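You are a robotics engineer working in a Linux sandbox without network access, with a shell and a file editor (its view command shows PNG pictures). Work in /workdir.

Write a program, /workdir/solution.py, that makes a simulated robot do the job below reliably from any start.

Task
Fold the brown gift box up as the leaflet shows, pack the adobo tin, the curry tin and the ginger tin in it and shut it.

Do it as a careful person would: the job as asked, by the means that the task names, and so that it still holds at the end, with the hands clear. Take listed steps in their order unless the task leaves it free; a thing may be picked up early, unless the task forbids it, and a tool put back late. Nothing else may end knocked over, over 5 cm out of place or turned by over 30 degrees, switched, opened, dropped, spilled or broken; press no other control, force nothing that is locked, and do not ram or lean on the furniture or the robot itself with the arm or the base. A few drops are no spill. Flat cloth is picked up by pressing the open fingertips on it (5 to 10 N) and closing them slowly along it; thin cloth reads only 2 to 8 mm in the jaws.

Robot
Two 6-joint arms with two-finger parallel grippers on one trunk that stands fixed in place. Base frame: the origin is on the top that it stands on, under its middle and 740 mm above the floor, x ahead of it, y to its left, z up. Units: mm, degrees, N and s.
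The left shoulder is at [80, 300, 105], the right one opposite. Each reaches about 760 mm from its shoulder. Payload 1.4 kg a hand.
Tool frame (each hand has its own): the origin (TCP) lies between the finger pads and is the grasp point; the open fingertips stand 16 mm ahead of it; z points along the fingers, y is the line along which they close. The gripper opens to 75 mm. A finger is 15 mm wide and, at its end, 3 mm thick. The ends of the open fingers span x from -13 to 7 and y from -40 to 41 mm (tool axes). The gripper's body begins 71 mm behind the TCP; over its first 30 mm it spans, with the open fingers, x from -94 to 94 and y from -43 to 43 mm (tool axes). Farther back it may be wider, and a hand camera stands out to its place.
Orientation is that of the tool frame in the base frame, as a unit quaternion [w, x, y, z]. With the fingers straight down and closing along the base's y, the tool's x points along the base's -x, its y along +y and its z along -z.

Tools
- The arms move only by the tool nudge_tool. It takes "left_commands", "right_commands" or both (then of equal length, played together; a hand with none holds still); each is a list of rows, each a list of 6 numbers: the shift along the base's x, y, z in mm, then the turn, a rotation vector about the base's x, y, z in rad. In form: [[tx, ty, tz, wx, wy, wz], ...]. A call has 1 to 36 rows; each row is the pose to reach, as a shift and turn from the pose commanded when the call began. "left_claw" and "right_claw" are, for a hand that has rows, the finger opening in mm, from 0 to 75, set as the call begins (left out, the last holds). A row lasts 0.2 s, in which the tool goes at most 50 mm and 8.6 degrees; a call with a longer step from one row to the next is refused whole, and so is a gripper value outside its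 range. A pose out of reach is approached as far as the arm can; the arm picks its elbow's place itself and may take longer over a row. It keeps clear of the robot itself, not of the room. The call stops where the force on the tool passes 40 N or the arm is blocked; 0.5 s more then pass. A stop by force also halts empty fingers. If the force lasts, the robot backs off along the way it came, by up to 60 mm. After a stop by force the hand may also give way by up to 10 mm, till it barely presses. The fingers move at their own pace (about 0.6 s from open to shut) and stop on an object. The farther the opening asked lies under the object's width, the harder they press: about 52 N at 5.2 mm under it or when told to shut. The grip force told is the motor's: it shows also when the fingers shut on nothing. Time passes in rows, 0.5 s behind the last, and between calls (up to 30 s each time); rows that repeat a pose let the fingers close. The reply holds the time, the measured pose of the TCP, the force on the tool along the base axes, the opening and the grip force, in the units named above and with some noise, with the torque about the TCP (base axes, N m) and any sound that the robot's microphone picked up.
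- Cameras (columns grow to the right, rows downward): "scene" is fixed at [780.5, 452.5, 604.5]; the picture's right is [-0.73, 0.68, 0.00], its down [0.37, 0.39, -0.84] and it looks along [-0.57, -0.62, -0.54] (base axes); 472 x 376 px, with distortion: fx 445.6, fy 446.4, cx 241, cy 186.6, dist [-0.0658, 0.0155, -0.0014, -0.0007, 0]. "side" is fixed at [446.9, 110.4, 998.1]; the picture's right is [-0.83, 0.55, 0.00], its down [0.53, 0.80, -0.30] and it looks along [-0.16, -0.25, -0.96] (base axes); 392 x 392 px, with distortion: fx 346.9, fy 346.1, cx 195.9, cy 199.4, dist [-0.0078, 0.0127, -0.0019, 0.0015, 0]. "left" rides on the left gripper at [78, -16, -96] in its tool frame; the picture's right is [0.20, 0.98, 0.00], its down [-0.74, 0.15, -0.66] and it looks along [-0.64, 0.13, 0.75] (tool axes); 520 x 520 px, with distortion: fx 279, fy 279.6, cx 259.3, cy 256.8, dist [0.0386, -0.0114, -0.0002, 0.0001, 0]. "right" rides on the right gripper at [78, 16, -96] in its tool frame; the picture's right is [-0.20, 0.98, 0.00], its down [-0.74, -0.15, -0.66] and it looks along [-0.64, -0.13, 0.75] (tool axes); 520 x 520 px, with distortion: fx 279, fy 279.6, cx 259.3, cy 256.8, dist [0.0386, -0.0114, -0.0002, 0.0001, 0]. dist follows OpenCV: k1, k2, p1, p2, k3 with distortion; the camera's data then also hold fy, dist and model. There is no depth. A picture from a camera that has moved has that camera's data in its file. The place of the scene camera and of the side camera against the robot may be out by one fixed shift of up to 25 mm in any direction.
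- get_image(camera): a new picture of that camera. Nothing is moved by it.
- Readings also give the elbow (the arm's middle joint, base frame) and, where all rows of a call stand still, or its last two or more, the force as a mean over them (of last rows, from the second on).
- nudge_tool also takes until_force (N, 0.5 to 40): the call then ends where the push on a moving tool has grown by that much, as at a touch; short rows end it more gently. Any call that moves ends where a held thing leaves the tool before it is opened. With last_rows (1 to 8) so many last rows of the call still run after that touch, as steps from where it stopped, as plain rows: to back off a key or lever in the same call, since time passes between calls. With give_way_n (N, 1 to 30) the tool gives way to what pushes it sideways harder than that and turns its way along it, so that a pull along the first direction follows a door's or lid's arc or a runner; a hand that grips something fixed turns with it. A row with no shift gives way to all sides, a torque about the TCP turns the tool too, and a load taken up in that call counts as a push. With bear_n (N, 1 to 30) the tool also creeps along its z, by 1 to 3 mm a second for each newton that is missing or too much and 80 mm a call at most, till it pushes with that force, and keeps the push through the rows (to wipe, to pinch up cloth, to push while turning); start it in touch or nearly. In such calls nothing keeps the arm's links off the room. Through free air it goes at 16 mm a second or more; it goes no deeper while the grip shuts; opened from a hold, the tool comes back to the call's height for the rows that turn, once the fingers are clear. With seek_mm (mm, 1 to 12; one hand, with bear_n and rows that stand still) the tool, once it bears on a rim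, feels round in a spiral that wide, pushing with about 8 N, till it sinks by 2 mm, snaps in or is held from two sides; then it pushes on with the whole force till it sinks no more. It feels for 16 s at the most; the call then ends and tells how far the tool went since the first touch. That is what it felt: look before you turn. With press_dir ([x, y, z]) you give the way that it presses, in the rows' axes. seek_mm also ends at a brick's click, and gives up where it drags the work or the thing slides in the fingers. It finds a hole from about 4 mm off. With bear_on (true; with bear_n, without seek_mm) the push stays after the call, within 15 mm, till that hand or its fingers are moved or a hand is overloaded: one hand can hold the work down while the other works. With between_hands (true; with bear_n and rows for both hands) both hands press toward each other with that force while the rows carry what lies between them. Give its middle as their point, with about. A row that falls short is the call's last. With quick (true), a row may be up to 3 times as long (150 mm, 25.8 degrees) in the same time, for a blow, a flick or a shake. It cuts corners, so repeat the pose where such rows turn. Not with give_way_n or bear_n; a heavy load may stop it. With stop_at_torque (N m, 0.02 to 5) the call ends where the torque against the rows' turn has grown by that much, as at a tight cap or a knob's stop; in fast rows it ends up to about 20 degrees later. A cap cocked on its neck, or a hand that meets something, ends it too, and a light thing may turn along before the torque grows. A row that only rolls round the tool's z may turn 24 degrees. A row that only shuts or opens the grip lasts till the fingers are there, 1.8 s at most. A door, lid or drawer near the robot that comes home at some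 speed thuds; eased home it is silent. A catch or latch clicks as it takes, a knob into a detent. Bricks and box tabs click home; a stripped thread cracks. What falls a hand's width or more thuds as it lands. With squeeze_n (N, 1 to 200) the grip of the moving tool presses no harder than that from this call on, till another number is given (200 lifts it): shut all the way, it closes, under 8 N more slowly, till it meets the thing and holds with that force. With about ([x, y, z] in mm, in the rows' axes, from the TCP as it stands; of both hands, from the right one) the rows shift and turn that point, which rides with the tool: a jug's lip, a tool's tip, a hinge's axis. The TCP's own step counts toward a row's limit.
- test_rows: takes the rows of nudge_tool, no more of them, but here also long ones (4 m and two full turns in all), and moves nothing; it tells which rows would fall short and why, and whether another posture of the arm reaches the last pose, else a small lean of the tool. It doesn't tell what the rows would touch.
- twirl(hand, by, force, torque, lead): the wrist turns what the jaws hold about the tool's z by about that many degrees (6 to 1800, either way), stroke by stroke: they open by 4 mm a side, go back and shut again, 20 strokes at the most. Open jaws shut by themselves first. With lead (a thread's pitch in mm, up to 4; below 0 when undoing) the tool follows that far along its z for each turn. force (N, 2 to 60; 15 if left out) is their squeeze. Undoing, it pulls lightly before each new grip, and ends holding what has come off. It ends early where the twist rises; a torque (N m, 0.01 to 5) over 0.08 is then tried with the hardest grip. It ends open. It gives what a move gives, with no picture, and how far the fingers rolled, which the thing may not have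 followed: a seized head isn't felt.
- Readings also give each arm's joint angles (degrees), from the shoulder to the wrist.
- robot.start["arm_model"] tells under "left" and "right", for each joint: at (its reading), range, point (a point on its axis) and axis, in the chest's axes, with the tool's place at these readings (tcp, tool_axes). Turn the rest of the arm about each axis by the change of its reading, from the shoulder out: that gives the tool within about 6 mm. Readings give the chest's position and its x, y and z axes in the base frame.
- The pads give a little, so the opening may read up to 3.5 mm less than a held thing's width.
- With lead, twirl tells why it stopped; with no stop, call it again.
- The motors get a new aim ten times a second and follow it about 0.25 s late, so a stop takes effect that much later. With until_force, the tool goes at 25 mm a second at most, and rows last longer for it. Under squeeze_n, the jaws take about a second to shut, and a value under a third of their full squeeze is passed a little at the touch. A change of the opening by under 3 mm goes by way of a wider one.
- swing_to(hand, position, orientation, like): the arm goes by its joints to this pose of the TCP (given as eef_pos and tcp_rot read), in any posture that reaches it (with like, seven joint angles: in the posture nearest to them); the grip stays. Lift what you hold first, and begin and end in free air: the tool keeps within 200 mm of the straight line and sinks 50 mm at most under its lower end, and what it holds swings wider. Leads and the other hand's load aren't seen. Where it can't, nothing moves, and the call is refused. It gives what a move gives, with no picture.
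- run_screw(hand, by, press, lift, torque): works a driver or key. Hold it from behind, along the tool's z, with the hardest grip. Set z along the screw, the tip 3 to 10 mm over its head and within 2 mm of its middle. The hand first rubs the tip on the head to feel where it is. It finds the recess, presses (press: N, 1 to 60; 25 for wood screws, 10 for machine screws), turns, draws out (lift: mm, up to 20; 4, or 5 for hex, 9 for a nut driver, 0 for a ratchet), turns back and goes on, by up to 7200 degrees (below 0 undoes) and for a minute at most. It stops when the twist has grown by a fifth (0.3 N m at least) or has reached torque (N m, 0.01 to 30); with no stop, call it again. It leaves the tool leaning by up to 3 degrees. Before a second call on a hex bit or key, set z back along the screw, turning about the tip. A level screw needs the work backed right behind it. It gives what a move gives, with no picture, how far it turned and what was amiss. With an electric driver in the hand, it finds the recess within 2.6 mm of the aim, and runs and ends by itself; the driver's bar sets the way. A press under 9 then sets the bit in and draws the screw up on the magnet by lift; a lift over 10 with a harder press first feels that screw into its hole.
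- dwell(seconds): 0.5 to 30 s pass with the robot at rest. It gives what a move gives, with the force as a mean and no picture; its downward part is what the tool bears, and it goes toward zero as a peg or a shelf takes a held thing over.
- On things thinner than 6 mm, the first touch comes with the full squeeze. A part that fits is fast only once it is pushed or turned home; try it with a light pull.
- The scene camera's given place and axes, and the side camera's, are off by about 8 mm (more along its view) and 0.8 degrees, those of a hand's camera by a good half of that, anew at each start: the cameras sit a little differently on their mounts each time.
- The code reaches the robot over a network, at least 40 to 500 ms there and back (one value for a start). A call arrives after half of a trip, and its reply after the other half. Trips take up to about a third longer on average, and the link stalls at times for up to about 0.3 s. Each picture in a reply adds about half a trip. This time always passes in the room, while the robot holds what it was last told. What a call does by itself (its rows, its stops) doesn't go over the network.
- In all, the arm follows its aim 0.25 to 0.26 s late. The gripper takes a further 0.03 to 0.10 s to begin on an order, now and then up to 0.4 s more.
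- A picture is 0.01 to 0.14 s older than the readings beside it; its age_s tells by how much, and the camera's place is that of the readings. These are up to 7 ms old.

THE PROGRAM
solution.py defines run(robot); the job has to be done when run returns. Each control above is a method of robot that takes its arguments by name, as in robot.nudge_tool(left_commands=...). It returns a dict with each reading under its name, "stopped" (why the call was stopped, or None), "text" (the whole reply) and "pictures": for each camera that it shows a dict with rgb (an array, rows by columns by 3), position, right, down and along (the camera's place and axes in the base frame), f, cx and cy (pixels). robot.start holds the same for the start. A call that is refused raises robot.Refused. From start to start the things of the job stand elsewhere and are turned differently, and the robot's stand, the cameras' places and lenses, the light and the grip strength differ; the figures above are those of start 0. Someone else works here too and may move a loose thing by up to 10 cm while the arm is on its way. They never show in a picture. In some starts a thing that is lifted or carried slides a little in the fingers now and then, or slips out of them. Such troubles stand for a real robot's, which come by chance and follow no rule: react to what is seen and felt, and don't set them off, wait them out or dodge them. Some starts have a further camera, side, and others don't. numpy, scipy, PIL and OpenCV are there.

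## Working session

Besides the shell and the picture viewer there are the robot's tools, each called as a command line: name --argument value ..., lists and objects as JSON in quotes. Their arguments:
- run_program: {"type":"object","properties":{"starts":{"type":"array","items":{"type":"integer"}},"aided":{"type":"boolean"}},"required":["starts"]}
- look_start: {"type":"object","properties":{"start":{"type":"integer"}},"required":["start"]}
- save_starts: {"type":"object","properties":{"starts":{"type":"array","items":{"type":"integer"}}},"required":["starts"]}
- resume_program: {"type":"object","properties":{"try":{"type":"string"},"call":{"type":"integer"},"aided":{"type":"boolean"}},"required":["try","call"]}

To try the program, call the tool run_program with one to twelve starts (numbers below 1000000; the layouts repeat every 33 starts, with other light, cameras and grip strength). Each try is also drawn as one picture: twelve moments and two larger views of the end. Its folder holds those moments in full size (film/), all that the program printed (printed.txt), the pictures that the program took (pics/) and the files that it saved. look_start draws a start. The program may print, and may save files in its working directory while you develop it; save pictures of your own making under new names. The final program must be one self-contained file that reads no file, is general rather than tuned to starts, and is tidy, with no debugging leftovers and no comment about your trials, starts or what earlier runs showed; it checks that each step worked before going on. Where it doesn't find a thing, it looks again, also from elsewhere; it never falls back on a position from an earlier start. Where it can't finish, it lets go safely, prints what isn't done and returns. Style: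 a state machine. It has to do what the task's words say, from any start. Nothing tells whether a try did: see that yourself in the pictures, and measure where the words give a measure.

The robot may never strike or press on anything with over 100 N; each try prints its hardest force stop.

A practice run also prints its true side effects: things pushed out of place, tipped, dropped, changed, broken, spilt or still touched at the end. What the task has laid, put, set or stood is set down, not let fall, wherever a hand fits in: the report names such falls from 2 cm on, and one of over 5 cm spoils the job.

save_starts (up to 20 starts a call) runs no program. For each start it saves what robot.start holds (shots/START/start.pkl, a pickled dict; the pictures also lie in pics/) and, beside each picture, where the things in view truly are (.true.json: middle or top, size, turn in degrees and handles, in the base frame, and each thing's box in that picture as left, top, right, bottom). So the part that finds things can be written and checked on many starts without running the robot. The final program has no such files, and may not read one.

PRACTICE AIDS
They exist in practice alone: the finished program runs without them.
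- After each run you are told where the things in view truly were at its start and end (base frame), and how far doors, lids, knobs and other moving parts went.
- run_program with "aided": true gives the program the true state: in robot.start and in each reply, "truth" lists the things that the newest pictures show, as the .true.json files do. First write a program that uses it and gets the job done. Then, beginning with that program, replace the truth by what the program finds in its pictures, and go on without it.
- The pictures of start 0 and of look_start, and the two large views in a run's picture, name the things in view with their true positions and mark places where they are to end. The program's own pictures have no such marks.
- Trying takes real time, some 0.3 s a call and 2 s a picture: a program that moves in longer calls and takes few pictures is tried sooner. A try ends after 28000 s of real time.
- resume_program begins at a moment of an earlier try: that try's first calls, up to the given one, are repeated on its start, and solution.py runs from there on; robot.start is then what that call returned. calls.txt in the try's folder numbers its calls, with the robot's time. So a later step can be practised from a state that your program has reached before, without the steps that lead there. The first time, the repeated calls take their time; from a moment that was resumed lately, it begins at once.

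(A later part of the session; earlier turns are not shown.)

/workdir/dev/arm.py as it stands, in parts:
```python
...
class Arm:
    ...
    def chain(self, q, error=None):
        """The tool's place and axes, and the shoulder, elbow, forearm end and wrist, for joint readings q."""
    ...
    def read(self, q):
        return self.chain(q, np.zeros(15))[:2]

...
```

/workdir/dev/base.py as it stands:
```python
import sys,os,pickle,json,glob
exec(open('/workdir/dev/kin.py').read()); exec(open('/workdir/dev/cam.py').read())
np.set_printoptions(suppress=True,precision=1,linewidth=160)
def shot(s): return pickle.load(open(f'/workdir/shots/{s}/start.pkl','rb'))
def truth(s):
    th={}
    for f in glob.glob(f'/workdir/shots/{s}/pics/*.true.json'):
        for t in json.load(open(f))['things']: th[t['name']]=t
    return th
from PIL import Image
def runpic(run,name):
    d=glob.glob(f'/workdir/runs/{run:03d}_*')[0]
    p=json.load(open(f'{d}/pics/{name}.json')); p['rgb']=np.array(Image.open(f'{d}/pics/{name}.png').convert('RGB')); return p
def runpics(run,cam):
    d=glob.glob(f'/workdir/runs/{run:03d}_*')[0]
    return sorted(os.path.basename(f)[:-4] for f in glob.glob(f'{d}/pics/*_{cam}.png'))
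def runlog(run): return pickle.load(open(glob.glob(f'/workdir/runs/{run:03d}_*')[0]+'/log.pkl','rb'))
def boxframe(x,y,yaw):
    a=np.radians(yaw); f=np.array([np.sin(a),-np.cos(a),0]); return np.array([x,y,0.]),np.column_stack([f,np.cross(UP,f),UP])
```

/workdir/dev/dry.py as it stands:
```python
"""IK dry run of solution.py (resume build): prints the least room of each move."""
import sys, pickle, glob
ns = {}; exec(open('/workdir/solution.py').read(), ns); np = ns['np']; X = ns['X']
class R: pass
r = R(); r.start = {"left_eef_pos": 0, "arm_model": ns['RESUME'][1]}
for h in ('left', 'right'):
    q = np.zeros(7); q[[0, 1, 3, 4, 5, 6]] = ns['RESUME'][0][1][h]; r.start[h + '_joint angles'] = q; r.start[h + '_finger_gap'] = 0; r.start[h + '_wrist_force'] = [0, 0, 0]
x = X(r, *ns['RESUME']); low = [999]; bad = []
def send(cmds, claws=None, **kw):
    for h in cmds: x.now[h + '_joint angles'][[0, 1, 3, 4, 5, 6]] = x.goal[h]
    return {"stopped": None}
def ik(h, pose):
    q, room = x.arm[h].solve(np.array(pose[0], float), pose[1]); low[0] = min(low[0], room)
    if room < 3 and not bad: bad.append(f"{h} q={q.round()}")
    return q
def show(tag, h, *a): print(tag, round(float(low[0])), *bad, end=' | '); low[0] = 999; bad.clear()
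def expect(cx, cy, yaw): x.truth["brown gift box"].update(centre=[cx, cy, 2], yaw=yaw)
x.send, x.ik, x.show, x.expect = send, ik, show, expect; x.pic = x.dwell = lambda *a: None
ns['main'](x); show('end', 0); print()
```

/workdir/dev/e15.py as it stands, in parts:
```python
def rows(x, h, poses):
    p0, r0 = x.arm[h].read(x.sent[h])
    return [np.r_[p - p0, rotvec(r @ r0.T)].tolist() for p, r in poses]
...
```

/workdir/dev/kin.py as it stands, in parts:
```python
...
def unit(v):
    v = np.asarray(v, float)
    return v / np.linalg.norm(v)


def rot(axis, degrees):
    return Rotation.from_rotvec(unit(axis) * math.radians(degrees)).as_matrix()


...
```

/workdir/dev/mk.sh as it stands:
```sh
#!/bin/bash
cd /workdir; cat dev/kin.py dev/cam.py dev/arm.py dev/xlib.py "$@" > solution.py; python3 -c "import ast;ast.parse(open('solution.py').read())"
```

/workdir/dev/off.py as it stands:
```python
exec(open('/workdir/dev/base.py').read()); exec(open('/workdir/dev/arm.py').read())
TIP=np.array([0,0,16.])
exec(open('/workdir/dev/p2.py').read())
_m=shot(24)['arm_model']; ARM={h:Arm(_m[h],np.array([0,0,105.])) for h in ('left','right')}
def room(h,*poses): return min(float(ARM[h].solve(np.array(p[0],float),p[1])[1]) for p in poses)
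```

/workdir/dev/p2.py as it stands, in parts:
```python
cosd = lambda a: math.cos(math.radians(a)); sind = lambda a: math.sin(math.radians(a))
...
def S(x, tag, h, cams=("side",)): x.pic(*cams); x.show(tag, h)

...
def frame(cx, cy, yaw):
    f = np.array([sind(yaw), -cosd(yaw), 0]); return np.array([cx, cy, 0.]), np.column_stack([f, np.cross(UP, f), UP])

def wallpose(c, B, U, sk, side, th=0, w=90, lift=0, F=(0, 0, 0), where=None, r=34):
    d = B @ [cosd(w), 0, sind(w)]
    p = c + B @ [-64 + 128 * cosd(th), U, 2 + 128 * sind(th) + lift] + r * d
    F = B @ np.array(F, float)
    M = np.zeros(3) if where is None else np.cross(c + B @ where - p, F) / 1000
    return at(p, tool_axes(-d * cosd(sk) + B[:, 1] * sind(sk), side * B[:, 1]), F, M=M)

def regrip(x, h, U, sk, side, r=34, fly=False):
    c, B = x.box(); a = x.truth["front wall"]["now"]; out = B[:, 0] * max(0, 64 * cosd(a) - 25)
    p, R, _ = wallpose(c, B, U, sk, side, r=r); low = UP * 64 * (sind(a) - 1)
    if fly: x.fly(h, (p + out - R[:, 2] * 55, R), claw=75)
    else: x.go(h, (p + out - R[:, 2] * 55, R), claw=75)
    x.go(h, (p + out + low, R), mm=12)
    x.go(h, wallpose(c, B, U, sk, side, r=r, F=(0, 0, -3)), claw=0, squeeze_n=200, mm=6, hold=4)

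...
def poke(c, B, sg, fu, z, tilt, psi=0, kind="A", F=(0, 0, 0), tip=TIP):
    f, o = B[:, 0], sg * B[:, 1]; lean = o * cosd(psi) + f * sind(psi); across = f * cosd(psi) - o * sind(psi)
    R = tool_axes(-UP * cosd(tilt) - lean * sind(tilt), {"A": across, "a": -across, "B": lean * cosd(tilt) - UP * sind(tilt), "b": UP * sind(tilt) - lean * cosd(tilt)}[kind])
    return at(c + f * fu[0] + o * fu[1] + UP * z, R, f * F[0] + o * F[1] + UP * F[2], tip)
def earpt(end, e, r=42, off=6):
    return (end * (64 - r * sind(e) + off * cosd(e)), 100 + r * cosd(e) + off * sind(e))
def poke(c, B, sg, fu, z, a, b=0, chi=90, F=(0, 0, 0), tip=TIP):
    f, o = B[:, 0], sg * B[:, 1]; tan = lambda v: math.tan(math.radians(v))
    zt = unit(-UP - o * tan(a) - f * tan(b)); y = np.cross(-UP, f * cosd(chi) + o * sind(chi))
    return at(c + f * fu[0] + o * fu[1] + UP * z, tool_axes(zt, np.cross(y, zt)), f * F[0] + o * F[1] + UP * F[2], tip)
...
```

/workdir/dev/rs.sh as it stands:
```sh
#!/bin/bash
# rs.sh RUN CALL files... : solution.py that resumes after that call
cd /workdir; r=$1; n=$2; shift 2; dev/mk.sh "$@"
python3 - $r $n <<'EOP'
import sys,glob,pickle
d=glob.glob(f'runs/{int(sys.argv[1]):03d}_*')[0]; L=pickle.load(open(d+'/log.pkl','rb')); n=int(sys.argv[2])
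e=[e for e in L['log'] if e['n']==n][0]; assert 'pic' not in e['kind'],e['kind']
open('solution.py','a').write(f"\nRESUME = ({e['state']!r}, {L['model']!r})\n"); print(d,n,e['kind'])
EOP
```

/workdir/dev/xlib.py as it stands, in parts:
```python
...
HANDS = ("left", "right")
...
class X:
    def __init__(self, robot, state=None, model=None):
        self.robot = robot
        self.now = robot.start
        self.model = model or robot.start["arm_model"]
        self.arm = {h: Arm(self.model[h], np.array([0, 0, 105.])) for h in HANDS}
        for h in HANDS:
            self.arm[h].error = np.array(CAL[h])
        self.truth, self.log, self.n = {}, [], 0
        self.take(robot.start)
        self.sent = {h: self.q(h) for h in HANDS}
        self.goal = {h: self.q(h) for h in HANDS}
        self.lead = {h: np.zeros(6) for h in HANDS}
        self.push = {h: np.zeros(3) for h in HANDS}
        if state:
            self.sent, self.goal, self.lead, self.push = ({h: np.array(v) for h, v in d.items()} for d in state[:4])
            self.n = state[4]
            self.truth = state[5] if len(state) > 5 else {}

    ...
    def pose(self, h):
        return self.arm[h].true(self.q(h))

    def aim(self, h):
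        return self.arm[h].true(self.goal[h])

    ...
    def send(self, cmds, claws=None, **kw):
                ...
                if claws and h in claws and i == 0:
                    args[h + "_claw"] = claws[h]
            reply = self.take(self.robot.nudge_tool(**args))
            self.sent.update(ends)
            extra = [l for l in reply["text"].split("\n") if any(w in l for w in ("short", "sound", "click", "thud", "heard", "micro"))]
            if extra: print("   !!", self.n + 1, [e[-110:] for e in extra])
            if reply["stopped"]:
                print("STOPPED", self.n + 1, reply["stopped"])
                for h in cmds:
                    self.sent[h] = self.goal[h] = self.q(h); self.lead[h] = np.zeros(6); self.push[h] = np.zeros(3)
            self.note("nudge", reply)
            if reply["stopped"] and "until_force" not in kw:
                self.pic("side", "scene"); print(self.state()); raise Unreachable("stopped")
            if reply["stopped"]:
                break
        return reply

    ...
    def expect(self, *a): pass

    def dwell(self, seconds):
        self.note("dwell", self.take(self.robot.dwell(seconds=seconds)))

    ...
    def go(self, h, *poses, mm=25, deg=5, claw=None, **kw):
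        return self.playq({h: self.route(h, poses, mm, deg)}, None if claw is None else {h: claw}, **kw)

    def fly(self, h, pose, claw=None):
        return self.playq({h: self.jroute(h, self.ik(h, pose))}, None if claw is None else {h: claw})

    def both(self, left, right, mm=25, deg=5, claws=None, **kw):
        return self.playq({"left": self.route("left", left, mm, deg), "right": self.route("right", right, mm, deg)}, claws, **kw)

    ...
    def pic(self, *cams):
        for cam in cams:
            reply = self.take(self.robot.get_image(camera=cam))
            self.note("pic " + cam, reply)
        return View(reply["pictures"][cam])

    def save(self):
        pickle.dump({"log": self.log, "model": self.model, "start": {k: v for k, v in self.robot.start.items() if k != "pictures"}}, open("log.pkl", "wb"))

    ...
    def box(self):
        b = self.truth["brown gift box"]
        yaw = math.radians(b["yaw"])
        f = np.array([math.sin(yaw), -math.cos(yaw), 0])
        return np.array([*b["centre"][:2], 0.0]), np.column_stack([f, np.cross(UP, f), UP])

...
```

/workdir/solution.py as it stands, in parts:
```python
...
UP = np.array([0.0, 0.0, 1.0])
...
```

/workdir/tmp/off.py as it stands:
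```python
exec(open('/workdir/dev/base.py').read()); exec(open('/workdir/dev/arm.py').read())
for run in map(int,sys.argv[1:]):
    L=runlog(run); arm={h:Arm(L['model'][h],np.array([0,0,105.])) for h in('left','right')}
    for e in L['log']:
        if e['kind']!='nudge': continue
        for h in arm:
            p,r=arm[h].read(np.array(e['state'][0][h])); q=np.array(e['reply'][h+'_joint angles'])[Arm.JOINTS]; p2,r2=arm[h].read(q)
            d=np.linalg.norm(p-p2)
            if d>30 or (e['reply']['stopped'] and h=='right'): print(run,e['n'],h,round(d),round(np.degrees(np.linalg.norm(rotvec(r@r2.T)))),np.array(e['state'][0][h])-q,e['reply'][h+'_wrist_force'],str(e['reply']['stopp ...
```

View /workdir/tmp/a.png

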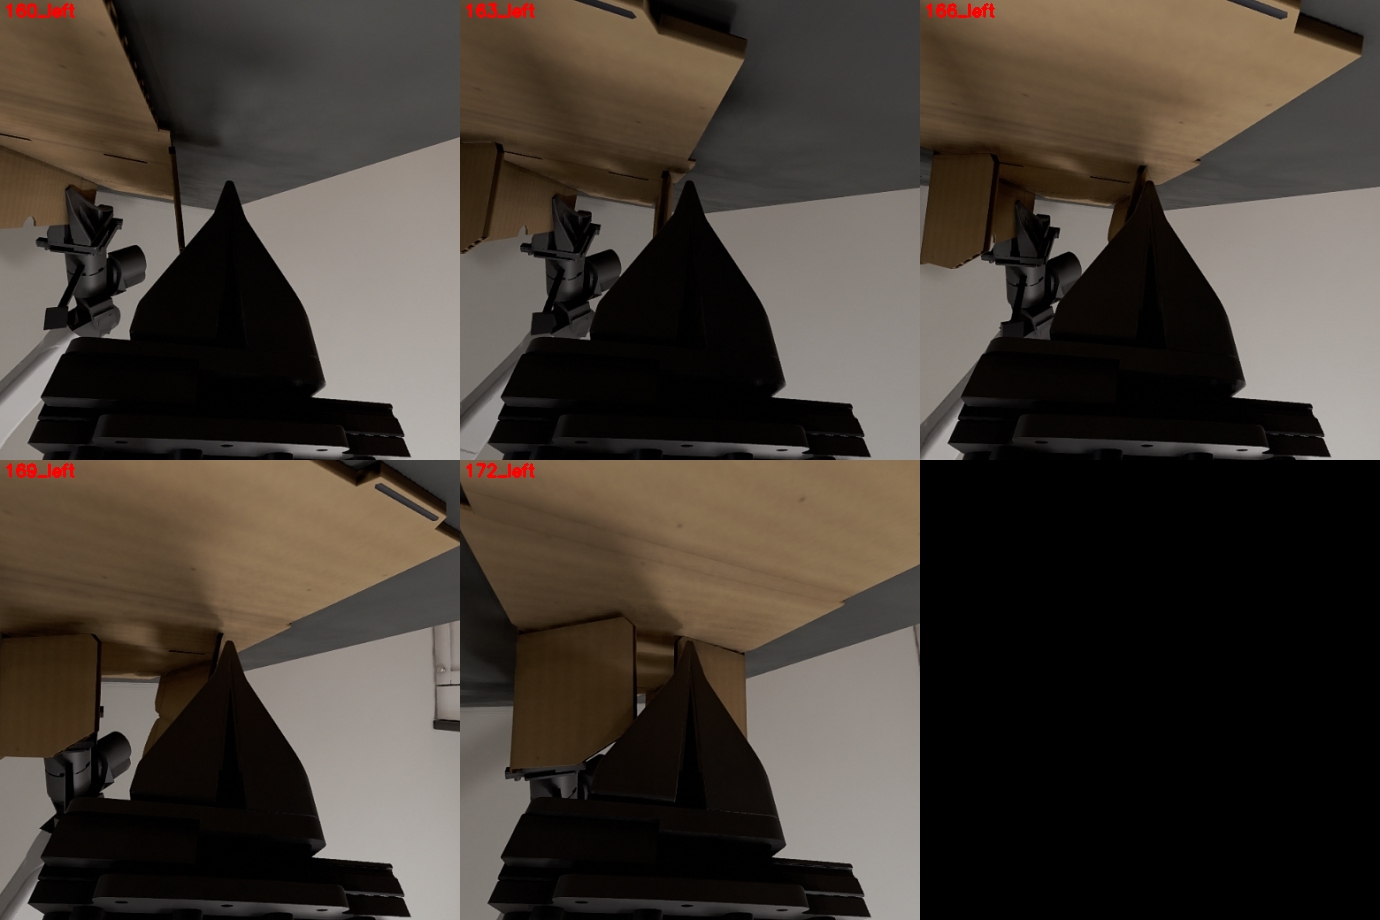

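```bash
cd /workdir; cat > tmp/lag.py <<'EOF'
exec(open('/workdir/dev/off.py').read())
import matplotlib; 
EOF
cat > tmp/lag.py <<'EOF'
exec(open('/workdir/dev/off.py').read())
BAND = np.array([0.35, 1.05, 0.85, 0.75, 0.7, 0.75]); rows=[]; seen=set()
for run in range(7,51):
    try: L=runlog(run)['log']
    except Exception as e: continue
    prev=None
    for e in L:
        if e['kind']!='nudge' or len(e['state'])<5: continue
        s=e['state']
        for h in ('left','right'):
            q=np.array(e['reply'][h+'_joint angles'])[[0,1,3,4,5,6]]; sent=np.array(s[0][h]); lead=np.array(s[2][h])
            key=(h,tuple(sent.round(2)))
            if key in seen or np.any(s[3][h]) or e['reply']['stopped']: continue
            seen.add(key); p,R,pts=ARM[h].chain(q)
            if p[2]<45 or abs(q-sent).max()>5: continue
            foot=ARM[h].foot; rad=unit((pts[3]-foot)*[1,1,0]); r=(np.vstack([pts,p])-foot)@rad
            rows.append(np.r_[q-sent,lead/BAND,r,h=='left'])
D=np.array(rows); print(len(D)); np.save('/workdir/tmp/lag.npy',D)
r=D[:,12:17]; com=0.6*r[:,3]+0.4*r[:,4]
for j in range(6):
    arm={1:com-r[:,0]+0.5*(r[:,1]-r[:,0]),2:com-r[:,1],3:com-r[:,2]}.get(j,com)
    for sgn in (1,-1):
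        m=D[:,6+j]*sgn>0.95; qs=np.percentile(arm[m],[0,20,40,60,80,92,100])
        print(j+1,sgn,' '.join(f"[{np.median(arm[m&(arm>=a)&(arm<=b)]):.0f}: {np.median(D[m&(arm>=a)&(arm<=b),j]):.2f}~{np.std(D[m&(arm>=a)&(arm<=b),j]):.1f}]" for a,b in zip(qs,qs[1:])))
EOF
python3 tmp/lag.py
```

```text
128
1 1 [272: -0.39~0.2] [370: -0.34~0.3] [390: -0.29~0.2] [429: -0.18~0.1] [461: -0.08~0.2] [491: -0.38~0.4]
1 -1 [270: 0.31~0.6] [348: 0.40~0.2] [369: 0.34~0.1] [385: 0.26~0.2] [420: 0.34~0.1] [444: 0.29~0.3]
2 1 [354: -1.16~0.4] [405: -1.21~1.0] [435: -1.01~0.2] [492: -1.18~0.5] [525: -1.31~0.7] [592: -1.27~0.4]
2 -1 [187: 0.59~0.2] [302: 0.99~0.3] [361: 1.15~0.2] [404: 1.38~0.4] [421: 1.48~0.1] [463: 1.50~0.7]
3 1 [206: -0.63~0.1] [247: -0.58~1.3] [266: -0.81~0.4] [300: -0.64~0.3] [319: -0.77~0.3] [336: -0.91~0.3]
3 -1 [238: 1.04~1.2] [243: 1.26~0.4] [251: 1.11~0.6] [261: 1.14~0.3] [299: 1.00~0.3] [333: 1.19~0.2]
4 1 [-26: -0.67~1.3] [-9: -0.82~0.6] [-0: -0.92~0.5] [8: -0.76~0.2] [28: -0.90~0.7] [103: -1.33~0.4]
4 -1 [-9: 0.61~1.0] [0: 0.61~1.0] [20: 0.77~0.7] [50: 0.57~0.6] [72: 0.89~0.4] [82: 1.21~1.0]
5 1 [302: -0.53~0.4] [352: -0.51~0.3] [386: -0.53~0.2] [427: -0.47~1.2] [442: -0.75~1.6] [489: -0.80~0.1]
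5 -1 [255: 0.82~0.4] [336: 0.65~0.2] [372: 0.61~0.3] [409: 0.38~0.3] [446: 1.07~0.3] [519: 0.78~0.9]
6 1 [280: -0.62~0.7] [364: -0.65~0.6] [394: -0.66~0.5] [431: -0.61~0.5] [452: -0.67~0.2] [519: -0.77~0.3]
6 -1 [242: 0.74~0.7] [348: 0.55~0.3] [373: 0.66~0.9] [389: 0.56~0.1] [428: 0.92~0.5] [478: 0.82~0.9]
```

```bash
cd /workdir
python3 - <<'EOF'
s=open('/workdir/dev/xlib.py').read()
s=s.replace("""                for h in cmds:
                    self.sent[h] = self.goal[h]""","""                for h in HANDS:
                    self.sent[h] = self.goal[h]""")
open('/workdir/dev/xlib.py','w').write(s)
EOF
cat >> dev/p2.py <<'EOF'
def seat(x, h, down=8):
    p, R = x.aim(h); x.go(h, (p - UP * 8, R, -UP * 16))
    p = np.r_[p[:2], x.pose(h)[0][2] + 2]; x.go(h, (p, R, -UP * down), hold=1)
def holdwall(x, g, U, sk, side, to, down=12):
    c, B = x.box(); p, R, _ = wallpose(c, B, U, sk, side)
    x.fly(g, (p - R[:, 2] * 80 + B[:, 0] * 15, R), claw=75)
    regrip(x, g, U, sk, side); x.go(g, wallpose(*frame(*to), U, sk, side), mm=15); x.expect(*to)
    seat(x, g, down); S(x, "hold", g, ("side", "scene"))
def ears(x, h, sg, gap=60):
    c, B = x.box(); K = lambda *a, **k: poke(c, B, sg, *a, **k)
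    sy = np.sign(K((0, 0), 0, 0)[1][:, 1] @ B[:, 0]); rear, fore = (0, -sy * gap / 2, 16), (0, sy * gap / 2, 16)
    x.fly(h, K((-100, 230), 80, 50, 10, tip=rear)[:2], claw=gap)
    x.go(h, K((-95, 170), 32, 50, 15, tip=rear), K((-95, 138), 30, 50, 15, tip=rear)); S(x, "behind", h, ("side", h))
    x.go(h, *[K(earpt(-1, e, r, 2), 30, a, b, F=(cosd(e), -sind(e), 0), tip=rear) for e, r, a, b in ((0, 40, 50, 15), (30, 42, 50, 15), (60, 42, 48, 15), (85, 42, 45, 15))], mm=12); S(x, "back ear", h, ("side", h))
    x.go(h, K((-22, 185), 35, 42, 5, tip=rear), K((90, 185), 35, 38, 0, tip=fore), K((90, 138), 28, 38, 0, tip=fore), *[K(earpt(1, e, 42, 2), 28, 38, 0, F=(-cosd(e), -sind(e), 0), tip=fore) for e in (0, 30, 60)], mm=15); S(x, "front ear", h, ("side", h))
    x.go(h, K((0, 165), 25, 38)); S(x, "pre ram", h, ("side", h))
    x.go(h, K((0, 125), 25, 38), K((0, 100), 25, 38, F=(0, -3.5, 0)), K((0, 75), 25, 38, F=(0, -3, 0)), mm=12); S(x, "ram", h, ("side", h))
    x.go(h, K((0, 55), 25, 35, F=(0, -1.5, 0)), claw=75, mm=8, hold=4); S(x, "spread", h, ("side", "scene", h))
    x.dwell(25)
    x.go(h, K((0, 100), 25, 38), K((0, 180), 35, 38), claw=40); S(x, "out", h, ("side", "scene"))
EOF
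cat > dev/e24.py <<'EOF'
def main(x):
    x.pic("side"); h = "left"; sg = -1
    p, R = x.aim(h); x.go(h, (p - R[:, 2] * 70 + UP * 20, R))
    holdwall(x, "right", 60, -28, -1, (305, -255, 268)); ears(x, h, sg)
EOF
dev/rs.sh 46 106 dev/p2.py dev/e24.py; python3 dev/dry.py
```

```text
runs/046_start24 106 nudge
hold 3 | behind 52 | back ear 63 | front ear 61 | pre ram 63 | ram 59 | spread 51 | out 56 | end 999 | 
```

resume_program --try "046_start24" --call 106 --aided true

```text
start 24: the program ran to its end; ended at 270 s after 35 calls; force stops 0; side effects: gift box front is still touched; picture: runs/051_start24/film.png
truly, at the start (base frame, mm): brown gift box middle [325.0, 6.0, 2.0], turned 112.0 degrees; adobo tin middle [277.0, 308.0, 17.0], turned 20.0 degrees; brown gift box inside top [321.0, 4.0, 3.0], turned 112.0 degrees; curry tin middle [234.0, 385.0, 17.0], turned 29.0 degrees; ginger tin middle [192.0, 462.0, 17.0], turned 38.0 degrees; brown gift box left inner wall middle [401.0, -187.0, 2.0], turned to 0.0 degrees (shut 90.0, open 0.0); brown gift box left wall top middle [388.0, -154.0, 2.0], turned to 0.0 degrees (shut 90.0, open 0.0); brown gift box left outer wall middle [375.0, -121.0, 2.0], turned to 0.0 degrees (shut 90.0, open 0.0); brown gift box left back ear middle [284.0, -149.0, 2.0], turned to 0.0 degrees (shut 90.0, open 0.0); brown gift box left front ear middle [461.0, -79.0, 2.0], turned to -0.0 degrees (shut 90.0, open 0.0); white tin board middle [234.0, 385.0, 4.0], turned 29.0 degrees; brown gift box left lid wing middle [189.0, -173.0, 2.0], turned to 0.0 degrees (shut 90.0, open 0.0); brown gift box back wall middle [235.0, -30.0, 2.0], turned to -0.0 degrees (shut 90.0, open 0.0); brown gift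 box front wall middle [414.0, 41.0, 2.0], turned to 0.0 degrees (shut 90.0, open 0.0); brown gift box lid middle [147.0, -65.0, 2.0], turned to -0.0 degrees (shut 90.0, open 0.0); brown gift box tuck flap middle [62.0, -99.0, 2.0], turned to -0.0 degrees (shut 90.0, open 0.0)
truly, at the end (base frame, mm): brown gift box middle [301.0, -256.0, 2.0], turned -91.0 degrees; adobo tin middle [277.0, 308.0, 17.0], turned 20.0 degrees; brown gift box inside top [305.0, -256.0, 3.0], turned -91.0 degrees; curry tin middle [234.0, 385.0, 17.0], turned 29.0 degrees; ginger tin middle [192.0, 462.0, 17.0], turned 38.0 degrees; brown gift box left inner wall middle [304.0, -49.0, 2.0], turned to -0.0 degrees (shut 90.0, open 0.0); brown gift box left wall top middle [304.0, -84.0, 2.0], turned to 0.0 degrees (shut 90.0, open 0.0); brown gift box right front ear middle [234.0, -384.0, 33.0], turned to -0.2 degrees (shut 90.0, open 0.0); brown gift box front wall middle [236.0, -255.0, 34.0], turned to 88.5 degrees (shut 90.0, open 0.0); brown gift box left outer wall middle [303.0, -120.0, 2.0], turned to 0.3 degrees (shut 90.0, open 0.0); brown gift box left back ear middle [369.0, -128.0, 33.0], turned to 6.8 degrees (shut 90.0, open 0.0); brown gift box left front ear middle [266.0, -157.0, 34.0], turned to 94.0 degrees (shut 90.0, open 0.0); brown gift box right outer wall middle [299.0, -392.0, 2.0], turned to 0.4 degrees (shut 90.0, open 0.0); brown gift box right wall top middle [298.0, -428.0, 2.0], turned to 0.0 degrees (shut 90.0, open 0.0); brown gift box left lid wing middle [391.0, -141.0, 128.0], turned to -1.4 degrees (shut 90.0, open 0.0); brown gift box right back ear middle [369.0, -386.0, 32.0], turned to -1.0 degrees (shut 90.0, open 0.0)
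truly, parts that move: brown gift box left inner wall turns from 90 (shut) to 0 (open) degrees: 0 at the start, 0 to 0 on the way, -0 at the end; brown gift box left wall top turns from 90 (shut) to 0 (open) degrees: 0 at the start, 0 to 0.1 on the way, 0 at the end; brown gift box left outer wall turns from 90 (shut) to 0 (open) degrees: 0 at the start, 0 to 0.6 on the way, 0.3 at the end; brown gift box left back ear turns from 90 (shut) to 0 (open) degrees: 0 at the start, -1.1 to 22 on the way, 6.8 at the end; brown gift box left front ear turns from 90 (shut) to 0 (open) degrees: -0 at the start, -0 to 156.8 on the way, 94 at the end; brown gift box left lid wing turns from 90 (shut) to 0 (open) degrees: 0 at the start, -1.9 to 1.2 on the way, -1.4 at the end; brown gift box back wall turns from 90 (shut) to 0 (open) degrees: -0 at the start, -0 to 87.8 on the way, 80.1 at the end; brown gift box front wall turns from 90 (shut) to 0 (open) degrees: 0 at the start, 0 to 89.3 on the way, 88.5 at the end
117 hold r tip=[60.8 59.5 20.5] err=[-1.2  2.7 -1.7] rot=[1. 0. 1.] gap=2 box 302,-257,2 y-91 t0 bw=75 fw=89 lbe=-1 lfe=47 llw=1 rbe=-1 tf=-1
121 behind l tip=[ -57.7 -149.7   19. ] err=[ -0.1 -11.6  -7.8] rot=[-2. -2.  2.] gap=60 box 305,-259,2 y-93 t0 bw=75 fw=89 lbe=-1 lfe=47 llw=1 rbe=-1 tf=-1
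124 back ear l tip=[ -34.  -114.    26.5] err=[-33.6 -14.1   0.5] rot=[-1.  4.  5.] gap=60 box 298,-255,2 y-89 t0 bw=88 fw=88 lbe=22 lfe=79 llw=-2 rbe=-1 tf=-1
127 front ear l tip=[  -4.  -120.3   28.1] err=[-1.6  1.5  0.1] rot=[ 0.  1. -0.] gap=60 box 301,-256,2 y-91 t0 bw=80 fw=88 lbe=7 lfe=69 llw=-1 rbe=-1 tf=-1
130 pre ram l tip=[   0.1 -165.1   21.9] err=[ 1.1 -1.1 -3.1] rot=[-0. -0.  0.] gap=60 box 301,-256,2 y-91 t0 bw=80 fw=89 lbe=7 lfe=49 llw=-1 rbe=-1 tf=-1
133 ram l tip=[ -2.8 -61.8  36.3] err=[-1.8 13.2 11.3] rot=[ 4.  1. -1.] gap=60 box 301,-257,2 y-91 t0 bw=80 fw=89 lbe=7 lfe=144 llw=-1 l=-1 rbe=-1 tf=-1
137 spread l tip=[ -5.6 -43.5  34.7] err=[-4.6 10.6  9.7] rot=[ 3.  1. -0.] gap=75 box 301,-256,2 y-91 t0 bw=80 fw=89 lbe=7 lfe=155 llw=-1 l=-1 rbe=-1 tf=-1
141 out l tip=[   1.4 -180.7   31.7] err=[ 2.4 -1.7 -3.3] rot=[-1. -0.  0.] gap=40 box 301,-256,2 y-91 t0 bw=80 fw=88 lbe=7 lfe=94 llw=-1 l=-1 rbe=-1 tf=-1
```

```bash
cd /workdir; cat >> dev/p2.py <<'EOF'
def ears(x, h, sg, gap=60):
    c, B = x.box(); K = lambda *a, **k: poke(c, B, sg, *a, **k)
    sy = np.sign(K((0, 0), 0, 0)[1][:, 1] @ B[:, 0]); fore = (0, sy * gap / 2, 16)
    x.fly(h, K((-115, 230), 80, 58, 0, 0)[:2], claw=0)
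    x.go(h, K((-115, 175), 38, 58, 0, 0), K((-105, 138), 35, 58, 0, 0)); S(x, "behind", h, ("side", h))
    x.go(h, *[K(earpt(-1, e, r, 4), 35, 58, b, -b / 1.6, F=(cosd(e), -sind(e), 0)) for e, r, b in ((0, 38, 0), (30, 42, 5), (60, 44, 15), (80, 44, 24))], mm=12); S(x, "back ear", h, ("side", h))
    x.go(h, K((-15, 200), 50, 55, 10, 0)); x.fly(h, K((90, 200), 45, 38, 0, tip=fore)[:2], claw=gap)
    x.go(h, K((90, 138), 28, 38, 0, tip=fore), *[K(earpt(1, e, 42, 2), 28, 38, 0, F=(-cosd(e), -sind(e), 0), tip=fore) for e in (0, 30, 70)], mm=15); S(x, "front ear", h, ("side", h))
    x.go(h, K((0, 165), 25, 38)); S(x, "pre ram", h, ("side", h))
    x.go(h, K((0, 125), 25, 38), K((0, 100), 25, 38, F=(0, -3.5, 0)), K((0, 75), 25, 38, F=(0, -3, 0)), mm=12); S(x, "ram", h, ("side", h))
    x.go(h, K((0, 55), 25, 35, F=(0, -1.5, 0)), claw=75, mm=8, hold=4); S(x, "spread", h, ("side", "scene", h))
    x.dwell(25)
    x.go(h, K((0, 100), 25, 38), K((0, 180), 35, 38), claw=40); S(x, "out", h, ("side", "scene"))
EOF
cat > dev/e24.py <<'EOF'
def main(x):
    x.pic("side"); h = "left"; sg = -1
    ears(x, h, sg)
EOF
dev/rs.sh 51 115 dev/p2.py dev/e24.py; python3 dev/dry.py
```

```text
runs/051_start24 115 nudge
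behind 36 | back ear 43 | front ear 50 | pre ram 64 | ram 60 | spread 52 | out 57 | end 999 | 
```

resume_program --try "051_start24" --call 115 --aided true

```text
start 24: the program ran to its end; ended at 277 s after 27 calls; force stops 0; side effects: gift box front is still touched; picture: runs/052_start24/film.png
truly, at the start (base frame, mm): brown gift box middle [325.0, 6.0, 2.0], turned 112.0 degrees; adobo tin middle [277.0, 308.0, 17.0], turned 20.0 degrees; brown gift box inside top [321.0, 4.0, 3.0], turned 112.0 degrees; curry tin middle [234.0, 385.0, 17.0], turned 29.0 degrees; ginger tin middle [192.0, 462.0, 17.0], turned 38.0 degrees; brown gift box left inner wall middle [401.0, -187.0, 2.0], turned to 0.0 degrees (shut 90.0, open 0.0); brown gift box left wall top middle [388.0, -154.0, 2.0], turned to 0.0 degrees (shut 90.0, open 0.0); brown gift box left outer wall middle [375.0, -121.0, 2.0], turned to 0.0 degrees (shut 90.0, open 0.0); brown gift box left back ear middle [284.0, -149.0, 2.0], turned to 0.0 degrees (shut 90.0, open 0.0); brown gift box left front ear middle [461.0, -79.0, 2.0], turned to -0.0 degrees (shut 90.0, open 0.0); white tin board middle [234.0, 385.0, 4.0], turned 29.0 degrees; brown gift box left lid wing middle [189.0, -173.0, 2.0], turned to 0.0 degrees (shut 90.0, open 0.0); brown gift box back wall middle [235.0, -30.0, 2.0], turned to -0.0 degrees (shut 90.0, open 0.0); brown gift box front wall middle [414.0, 41.0, 2.0], turned to 0.0 degrees (shut 90.0, open 0.0); brown gift box lid middle [147.0, -65.0, 2.0], turned to -0.0 degrees (shut 90.0, open 0.0); brown gift box tuck flap middle [62.0, -99.0, 2.0], turned to -0.0 degrees (shut 90.0, open 0.0)
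truly, at the end (base frame, mm): brown gift box middle [302.0, -258.0, 2.0], turned -91.0 degrees; adobo tin middle [277.0, 308.0, 17.0], turned 20.0 degrees; brown gift box inside top [306.0, -258.0, 3.0], turned -91.0 degrees; curry tin middle [234.0, 385.0, 17.0], turned 29.0 degrees; ginger tin middle [192.0, 462.0, 17.0], turned 38.0 degrees; brown gift box left inner wall middle [306.0, -50.0, 2.0], turned to -0.0 degrees (shut 90.0, open 0.0); brown gift box left wall top middle [305.0, -86.0, 2.0], turned to 0.0 degrees (shut 90.0, open 0.0); brown gift box right front ear middle [234.0, -385.0, 33.0], turned to -0.7 degrees (shut 90.0, open 0.0); brown gift box front wall middle [237.0, -256.0, 34.0], turned to 88.6 degrees (shut 90.0, open 0.0); brown gift box left outer wall middle [304.0, -122.0, 2.0], turned to 0.3 degrees (shut 90.0, open 0.0); brown gift box left back ear middle [362.0, -135.0, 36.0], turned to 33.1 degrees (shut 90.0, open 0.0); brown gift box right outer wall middle [299.0, -394.0, 2.0], turned to 0.4 degrees (shut 90.0, open 0.0); brown gift box left front ear middle [268.0, -160.0, 33.0], turned to 95.2 degrees (shut 90.0, open 0.0); brown gift box right wall top middle [298.0, -429.0, 2.0], turned to 0.0 degrees (shut 90.0, open 0.0); brown gift box right back ear middle [373.0, -388.0, 31.0], turned to -1.0 degrees (shut 90.0, open 0.0); brown gift box left lid wing middle [405.0, -143.0, 125.0], turned to 0.8 degrees (shut 90.0, open 0.0)
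truly, parts that move: brown gift box left inner wall turns from 90 (shut) to 0 (open) degrees: 0 at the start, 0 to 0 on the way, -0 at the end; brown gift box left wall top turns from 90 (shut) to 0 (open) degrees: 0 at the start, 0 to 0.1 on the way, 0 at the end; brown gift box left outer wall turns from 90 (shut) to 0 (open) degrees: 0 at the start, 0 to 0.6 on the way, 0.3 at the end; brown gift box left back ear turns from 90 (shut) to 0 (open) degrees: 0 at the start, -1.1 to 83.2 on the way, 33.1 at the end; brown gift box left front ear turns from 90 (shut) to 0 (open) degrees: -0 at the start, -0 to 158.8 on the way, 95.2 at the end; brown gift box left lid wing turns from 90 (shut) to 0 (open) degrees: 0 at the start, 0 to 0.9 on the way, 0.8 at the end; brown gift box back wall turns from 90 (shut) to 0 (open) degrees: -0 at the start, -0 to 80.8 on the way, 73.1 at the end; brown gift box front wall turns from 90 (shut) to 0 (open) degrees: 0 at the start, 0 to 89.1 on the way, 88.6 at the end
120 behind l tip=[-100.2 -138.    34.3] err=[ 4.8  0.  -0.7] rot=[-0. -0. -0.] gap=0 box 302,-258,2 y-91 t0 bw=75 fw=89 lbe=-1 lfe=47 llw=1 rbe=-1 rfe=-1 tf=-1
123 back ear l tip=[ -15.2 -111.    30. ] err=[ 6.1  0.6 -5. ] rot=[-0. -1. -1.] gap=0 box 302,-258,2 y-91 t0 bw=77 fw=89 lbe=83 lfe=47 llw=1 rbe=-1 rfe=-1 tf=-1
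128 front ear l tip=[  -4.9 -113.9   29.1] err=[-0.1  2.4  1.1] rot=[ 1.  1. -1.] gap=60 box 302,-258,2 y-91 t0 bw=73 fw=89 lbe=37 lfe=78 llw=1 rbe=-1 rfe=-1 tf=-1
131 pre ram l tip=[  -0.5 -166.7   22. ] err=[-0.5 -1.7 -3. ] rot=[-0. -0.  0.] gap=60 box 302,-258,2 y-91 t0 bw=73 fw=89 lbe=33 lfe=49 llw=1 rbe=-1 rfe=-1 tf=-1
134 ram l tip=[ -1.4 -59.8  36. ] err=[-1.4 15.2 11. ] rot=[ 4.  1. -1.] gap=60 box 302,-258,2 y-91 t0 bw=73 fw=89 lbe=33 lfe=146 llw=1 rbe=-1 rfe=-1 tf=-1
138 spread l tip=[ -4.4 -44.2  34.4] err=[-4.4 10.8  9.4] rot=[ 3.  1. -0.] gap=75 box 302,-258,2 y-91 t0 bw=73 fw=89 lbe=33 lfe=157 llw=1 rbe=-1 rfe=-1 tf=-1
142 out l tip=[   0.8 -181.9   30.2] err=[ 0.8 -1.9 -4.8] rot=[-0. -1. -0.] gap=40 box 302,-258,2 y-91 t0 bw=73 fw=89 lbe=33 lfe=95 llw=1 rbe=-1 rfe=-1 tf=-1
```

```bash
cd /workdir
cat >> dev/p2.py <<'EOF'
def ears(x, h, sg, gap=66):
    c, B = x.box(); K = lambda *a, **k: poke(c, B, sg, *a, **k)
    x.fly(h, K((-115, 230), 80, 58, 0, 0)[:2], claw=0)
    x.go(h, K((-115, 175), 38, 58, 0, 0), K((-105, 138), 35, 58, 0, 0))
    x.go(h, *[K(np.add(earpt(-1, e, r, 4), (-6, 0)), 35, 57, b, -b / 1.6, F=(cosd(e), -1.3 * sind(e), 0)) for e, r, b in ((0, 38, 0), (30, 42, 5), (60, 44, 15), (85, 44, 26), (115, 42, 38))], mm=12, hold=12); S(x, "back ear", h, ("side", h))
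    x.go(h, K((-10, 200), 50, 55, 10, 0)); x.fly(h, K((95, 200), 45, 38, 0)[:2])
    x.go(h, K((95, 138), 28, 38, 0), *[K(earpt(1, e, 42, 4), 28, 38, 0, F=(-cosd(e), -sind(e), 0)) for e in (0, 30, 60, 100)], mm=15, hold=10); S(x, "front ear", h, ("side", h))
    x.go(h, K((15, 175), 28, 38)); x.go(h, K((-4, 170), 25, 38), claw=gap); S(x, "pre ram", h, ("side", h))
    x.go(h, K((-4, 125), 25, 38), K((-4, 100), 25, 38, F=(0, -3.5, 0)), K((-4, 75), 25, 38, F=(0, -3, 0)), mm=12); S(x, "ram", h, ("side", h))
    x.go(h, K((-6, 55), 25, 35, F=(0, -1.5, 0)), claw=75, mm=8, hold=4); S(x, "spread", h, ("side", "scene", h))
    x.dwell(25)
    x.go(h, K((0, 100), 25, 38), K((0, 180), 35, 38), claw=30); S(x, "out", h, ("side", "scene"))
def tilted(c, B, sg, pose, deg):
    T = rot(B[:, 0], sg * deg); o = c - sg * 103 * B[:, 1]
    return o + T @ (pose[0] - o), T @ pose[1]
def chain_in(x, h, g, sg, down=12):
    c, B = x.box(); K = lambda *a, **k: poke(c, B, sg, *a, chi=0, **k); held = x.aim(g)
    x.fly(h, K((0, 290), 50, 50, 15)[:2], claw=0)
    x.go(g, tilted(c, B, sg, held, 9)); S(x, "tilt", g, ("side", "scene"))
    x.go(h, K((0, 275), 12, 50, 15), K((0, 215), 12, 50, 15), mm=15); S(x, "under", h, ("side", "scene", h))
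    x.both(*[[K((0, 205), 45, 50, 15)], [held, (*held, -UP * down)]][::1 if h == "left" else -1], mm=10); S(x, "up", h, ("side", "scene", h))
    for u, z, a, F in ((175, 75, 48, (0, -.7, .7)), (145, 85, 42, (0, -1.2, .5)), (115, 88, 35, (0, -1.7, 0))):
        x.go(h, K((0, u), z, a, 20, F=F), mm=12); S(x, f"u{u}", h, ("side", "scene", h))
EOF
cat > dev/e24.py <<'EOF'
def main(x):
    x.pic("side"); h = "left"; sg = -1
    ears(x, h, sg); chain_in(x, h, "right", sg)
EOF
dev/rs.sh 51 115 dev/p2.py dev/e24.py; python3 dev/dry.py
```

```text
runs/051_start24 115 nudge
back ear 36 | front ear 45 | pre ram 64 | ram 59 | spread 51 | out 57 | tilt 24 | under 38 | up 27 | u175 51 | u145 60 | u115 62 | end 999 | 
```

resume_program --try "051_start24" --call 115 --aided true

```text
start 24: the program ran to its end; ended at 303 s after 50 calls; force stops 0; side effects: gift box front is still touched; gift box left inner is still touched; picture: runs/053_start24/film.png
truly, at the start (base frame, mm): brown gift box middle [325.0, 6.0, 2.0], turned 112.0 degrees; adobo tin middle [277.0, 308.0, 17.0], turned 20.0 degrees; brown gift box inside top [321.0, 4.0, 3.0], turned 112.0 degrees; curry tin middle [234.0, 385.0, 17.0], turned 29.0 degrees; ginger tin middle [192.0, 462.0, 17.0], turned 38.0 degrees; brown gift box left inner wall middle [401.0, -187.0, 2.0], turned to 0.0 degrees (shut 90.0, open 0.0); brown gift box left wall top middle [388.0, -154.0, 2.0], turned to 0.0 degrees (shut 90.0, open 0.0); brown gift box left outer wall middle [375.0, -121.0, 2.0], turned to 0.0 degrees (shut 90.0, open 0.0); brown gift box left back ear middle [284.0, -149.0, 2.0], turned to 0.0 degrees (shut 90.0, open 0.0); brown gift box left front ear middle [461.0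, -79.0, 2.0], turned to -0.0 degrees (shut 90.0, open 0.0); white tin board middle [234.0, 385.0, 4.0], turned 29.0 degrees; brown gift box left lid wing middle [189.0, -173.0, 2.0], turned to 0.0 degrees (shut 90.0, open 0.0); brown gift box back wall middle [235.0, -30.0, 2.0], turned to -0.0 degrees (shut 90.0, open 0.0); brown gift box front wall middle [414.0, 41.0, 2.0], turned to 0.0 degrees (shut 90.0, open 0.0); brown gift box lid middle [147.0, -65.0, 2.0], turned to -0.0 degrees (shut 90.0, open 0.0); brown gift box tuck flap middle [62.0, -99.0, 2.0], turned to -0.0 degrees (shut 90.0, open 0.0)
truly, at the end (base frame, mm): brown gift box middle [302.0, -255.0, 2.0], turned -93.0 degrees; adobo tin middle [277.0, 308.0, 17.0], turned 20.0 degrees; brown gift box inside top [306.0, -255.0, 3.0], turned -93.0 degrees; curry tin middle [234.0, 385.0, 17.0], turned 29.0 degrees; ginger tin middle [192.0, 462.0, 17.0], turned 38.0 degrees; brown gift box left inner wall middle [307.0, -152.0, 105.0], turned to 3.3 degrees (shut 90.0, open 0.0); brown gift box left wall top middle [307.0, -149.0, 70.0], turned to 4.0 degrees (shut 90.0, open 0.0); brown gift box right front ear middle [231.0, -381.0, 33.0], turned to -0.6 degrees (shut 90.0, open 0.0); brown gift box front wall middle [238.0, -252.0, 34.0], turned to 89.2 degrees (shut 90.0, open 0.0); brown gift box left outer wall middle [307.0, -151.0, 34.0], turned to 87.3 degrees (shut 90.0, open 0.0); brown gift box left front ear middle [271.0, -155.0, 33.0], turned to 92.4 degrees (shut 90.0, open 0.0); brown gift box left back ear middle [355.0, -159.0, 41.0], turned to 91.9 degrees (shut 90.0, open 0.0); brown gift box right outer wall middle [296.0, -391.0, 2.0], turned to 0.6 degrees (shut 90.0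, open 0.0); brown gift box left lid wing middle [418.0, -144.0, 122.0], turned to 0.8 degrees (shut 90.0, open 0.0); brown gift box right wall top middle [294.0, -427.0, 2.0], turned to 1.2 degrees (shut 90.0, open 0.0); brown gift box right back ear middle [372.0, -387.0, 30.0], turned to -0.9 degrees (shut 90.0, open 0.0)
truly, parts that move: brown gift box left inner wall turns from 90 (shut) to 0 (open) degrees: 0 at the start, 0 to 8.6 on the way, 3.3 at the end; brown gift box left wall top turns from 90 (shut) to 0 (open) degrees: 0 at the start, 0 to 9.3 on the way, 4 at the end; brown gift box left outer wall turns from 90 (shut) to 0 (open) degrees: 0 at the start, -0.4 to 87.3 on the way, 87.3 at the end; brown gift box left back ear turns from 90 (shut) to 0 (open) degrees: 0 at the start, -1 to 154 on the way, 91.9 at the end; brown gift box left front ear turns from 90 (shut) to 0 (open) degrees: -0 at the start, -0 to 154.3 on the way, 92.4 at the end; brown gift box left lid wing turns from 90 (shut) to 0 (open) degrees: 0 at the start, 0 to 0.9 on the way, 0.8 at the end; brown gift box back wall turns from 90 (shut) to 0 (open) degrees: -0 at the start, -0 to 75.1 on the way, 68.4 at the end; brown gift box front wall turns from 90 (shut) to 0 (open) degrees: 0 at the start, 0 to 89.2 on the way, 89.2 at the end
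121 back ear l tip=[-28.6 -83.4  35.1] err=[1.7 2.5 0.1] rot=[ 0. -0. -0.] gap=0 box 302,-258,2 y-91 t0 bw=68 fw=89 lbe=113 lfe=47 llw=1 rbe=-1 rfe=-1 tf=-1
126 front ear l tip=[ 25.1 -95.4  29.9] err=[3.2 1.2 1.9] rot=[ 1. -1. -1.] gap=0 box 302,-258,2 y-91 t0 bw=68 fw=89 lbe=62 lfe=107 llw=1 rbe=-1 rfe=-1 tf=-1
130 pre ram l tip=[  -2.4 -171.5   21.1] err=[ 1.6 -1.5 -3.9] rot=[0. 0. 0.] gap=66 box 302,-258,2 y-91 t0 bw=68 fw=89 lbe=62 lfe=58 llw=1 rbe=-1 rfe=-1 tf=-1
133 ram l tip=[ -2.1 -65.1  32.8] err=[-0.4  9.9  7.8] rot=[ 3.  1. -1.] gap=66 box 303,-258,2 y-92 t0 bw=68 fw=89 lbe=137 lfe=145 llw=1 rbe=-1 rfe=-1 tf=-1
137 spread l tip=[ -6.8 -44.3  33. ] err=[-2.8 10.8  8. ] rot=[ 3.  1. -1.] gap=75 box 303,-258,2 y-92 t0 bw=68 fw=89 lbe=154 lfe=153 llw=1 rbe=-1 rfe=-1 tf=-1
141 out l tip=[   2.1 -180.4   32.2] err=[ 1.1 -0.5 -2.8] rot=[-0. -0.  0.] gap=30 box 303,-258,2 y-91 t0 bw=68 fw=89 lbe=92 lfe=92 llw=1 rbe=-1 rfe=-1 tf=-1
145 tilt r tip=[61.5 58.9 31.9] err=[-0.6  1.1  2.6] rot=[0. 1. 0.] gap=2 box 302,-260,19 y-91 t7 bw=68 fw=89 lbe=92 lfe=92 llw=1 rbe=-1 rfe=-1 row=2 rwt=4 tf=-1
149 under l tip=[   7.4 -218.8    8. ] err=[ 3.5 -1.8 -4. ] rot=[-0. -1. -0.] gap=0 box 303,-260,19 y-92 t7 bw=68 fw=89 lbe=92 lfe=92 llw=1 rbe=-1 rfe=-1 row=2 rwt=4 tf=-1
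153 up l tip=[   6.5 -206.1   37. ] err=[ 0.5 -4.2 -8. ] rot=[-1. -1.  1.] gap=0 box 302,-255,2 y-93 t0 bw=68 fw=89 lbe=92 lfe=92 liw=9 llw=1 low=19 lwt=9 rbe=-1 rfe=-1 row=1 rwt=1 tf=-1
157 u175 l tip=[   3.8 -171.4   74.8] err=[-1.1  0.5 -0.2] rot=[ 0. -0.  0.] gap=0 box 302,-255,2 y-93 t0 bw=68 fw=89 lbe=92 lfe=92 liw=7 llw=1 low=44 lwt=8 rbe=-1 rfe=-1 row=1 rwt=1 tf=-1
161 u145 l tip=[   2.2 -137.9   87.5] err=[-1.7  4.   2.5] rot=[ 1.  0. -0.] gap=0 box 302,-255,2 y-93 t0 bw=68 fw=89 lbe=92 lfe=92 liw=4 llw=1 low=67 lwt=5 rbe=-1 rfe=-1 row=1 rwt=1 tf=-1
165 u115 l tip=[   2.1 -106.1   91.6] err=[-0.8  5.9  3.6] rot=[ 1.  0. -0.] gap=0 box 302,-255,2 y-93 t0 bw=68 fw=89 lbe=92 lfe=92 liw=3 llw=1 low=87 lwt=4 rbe=-1 rfe=-1 row=1 rwt=1 tf=-1
```

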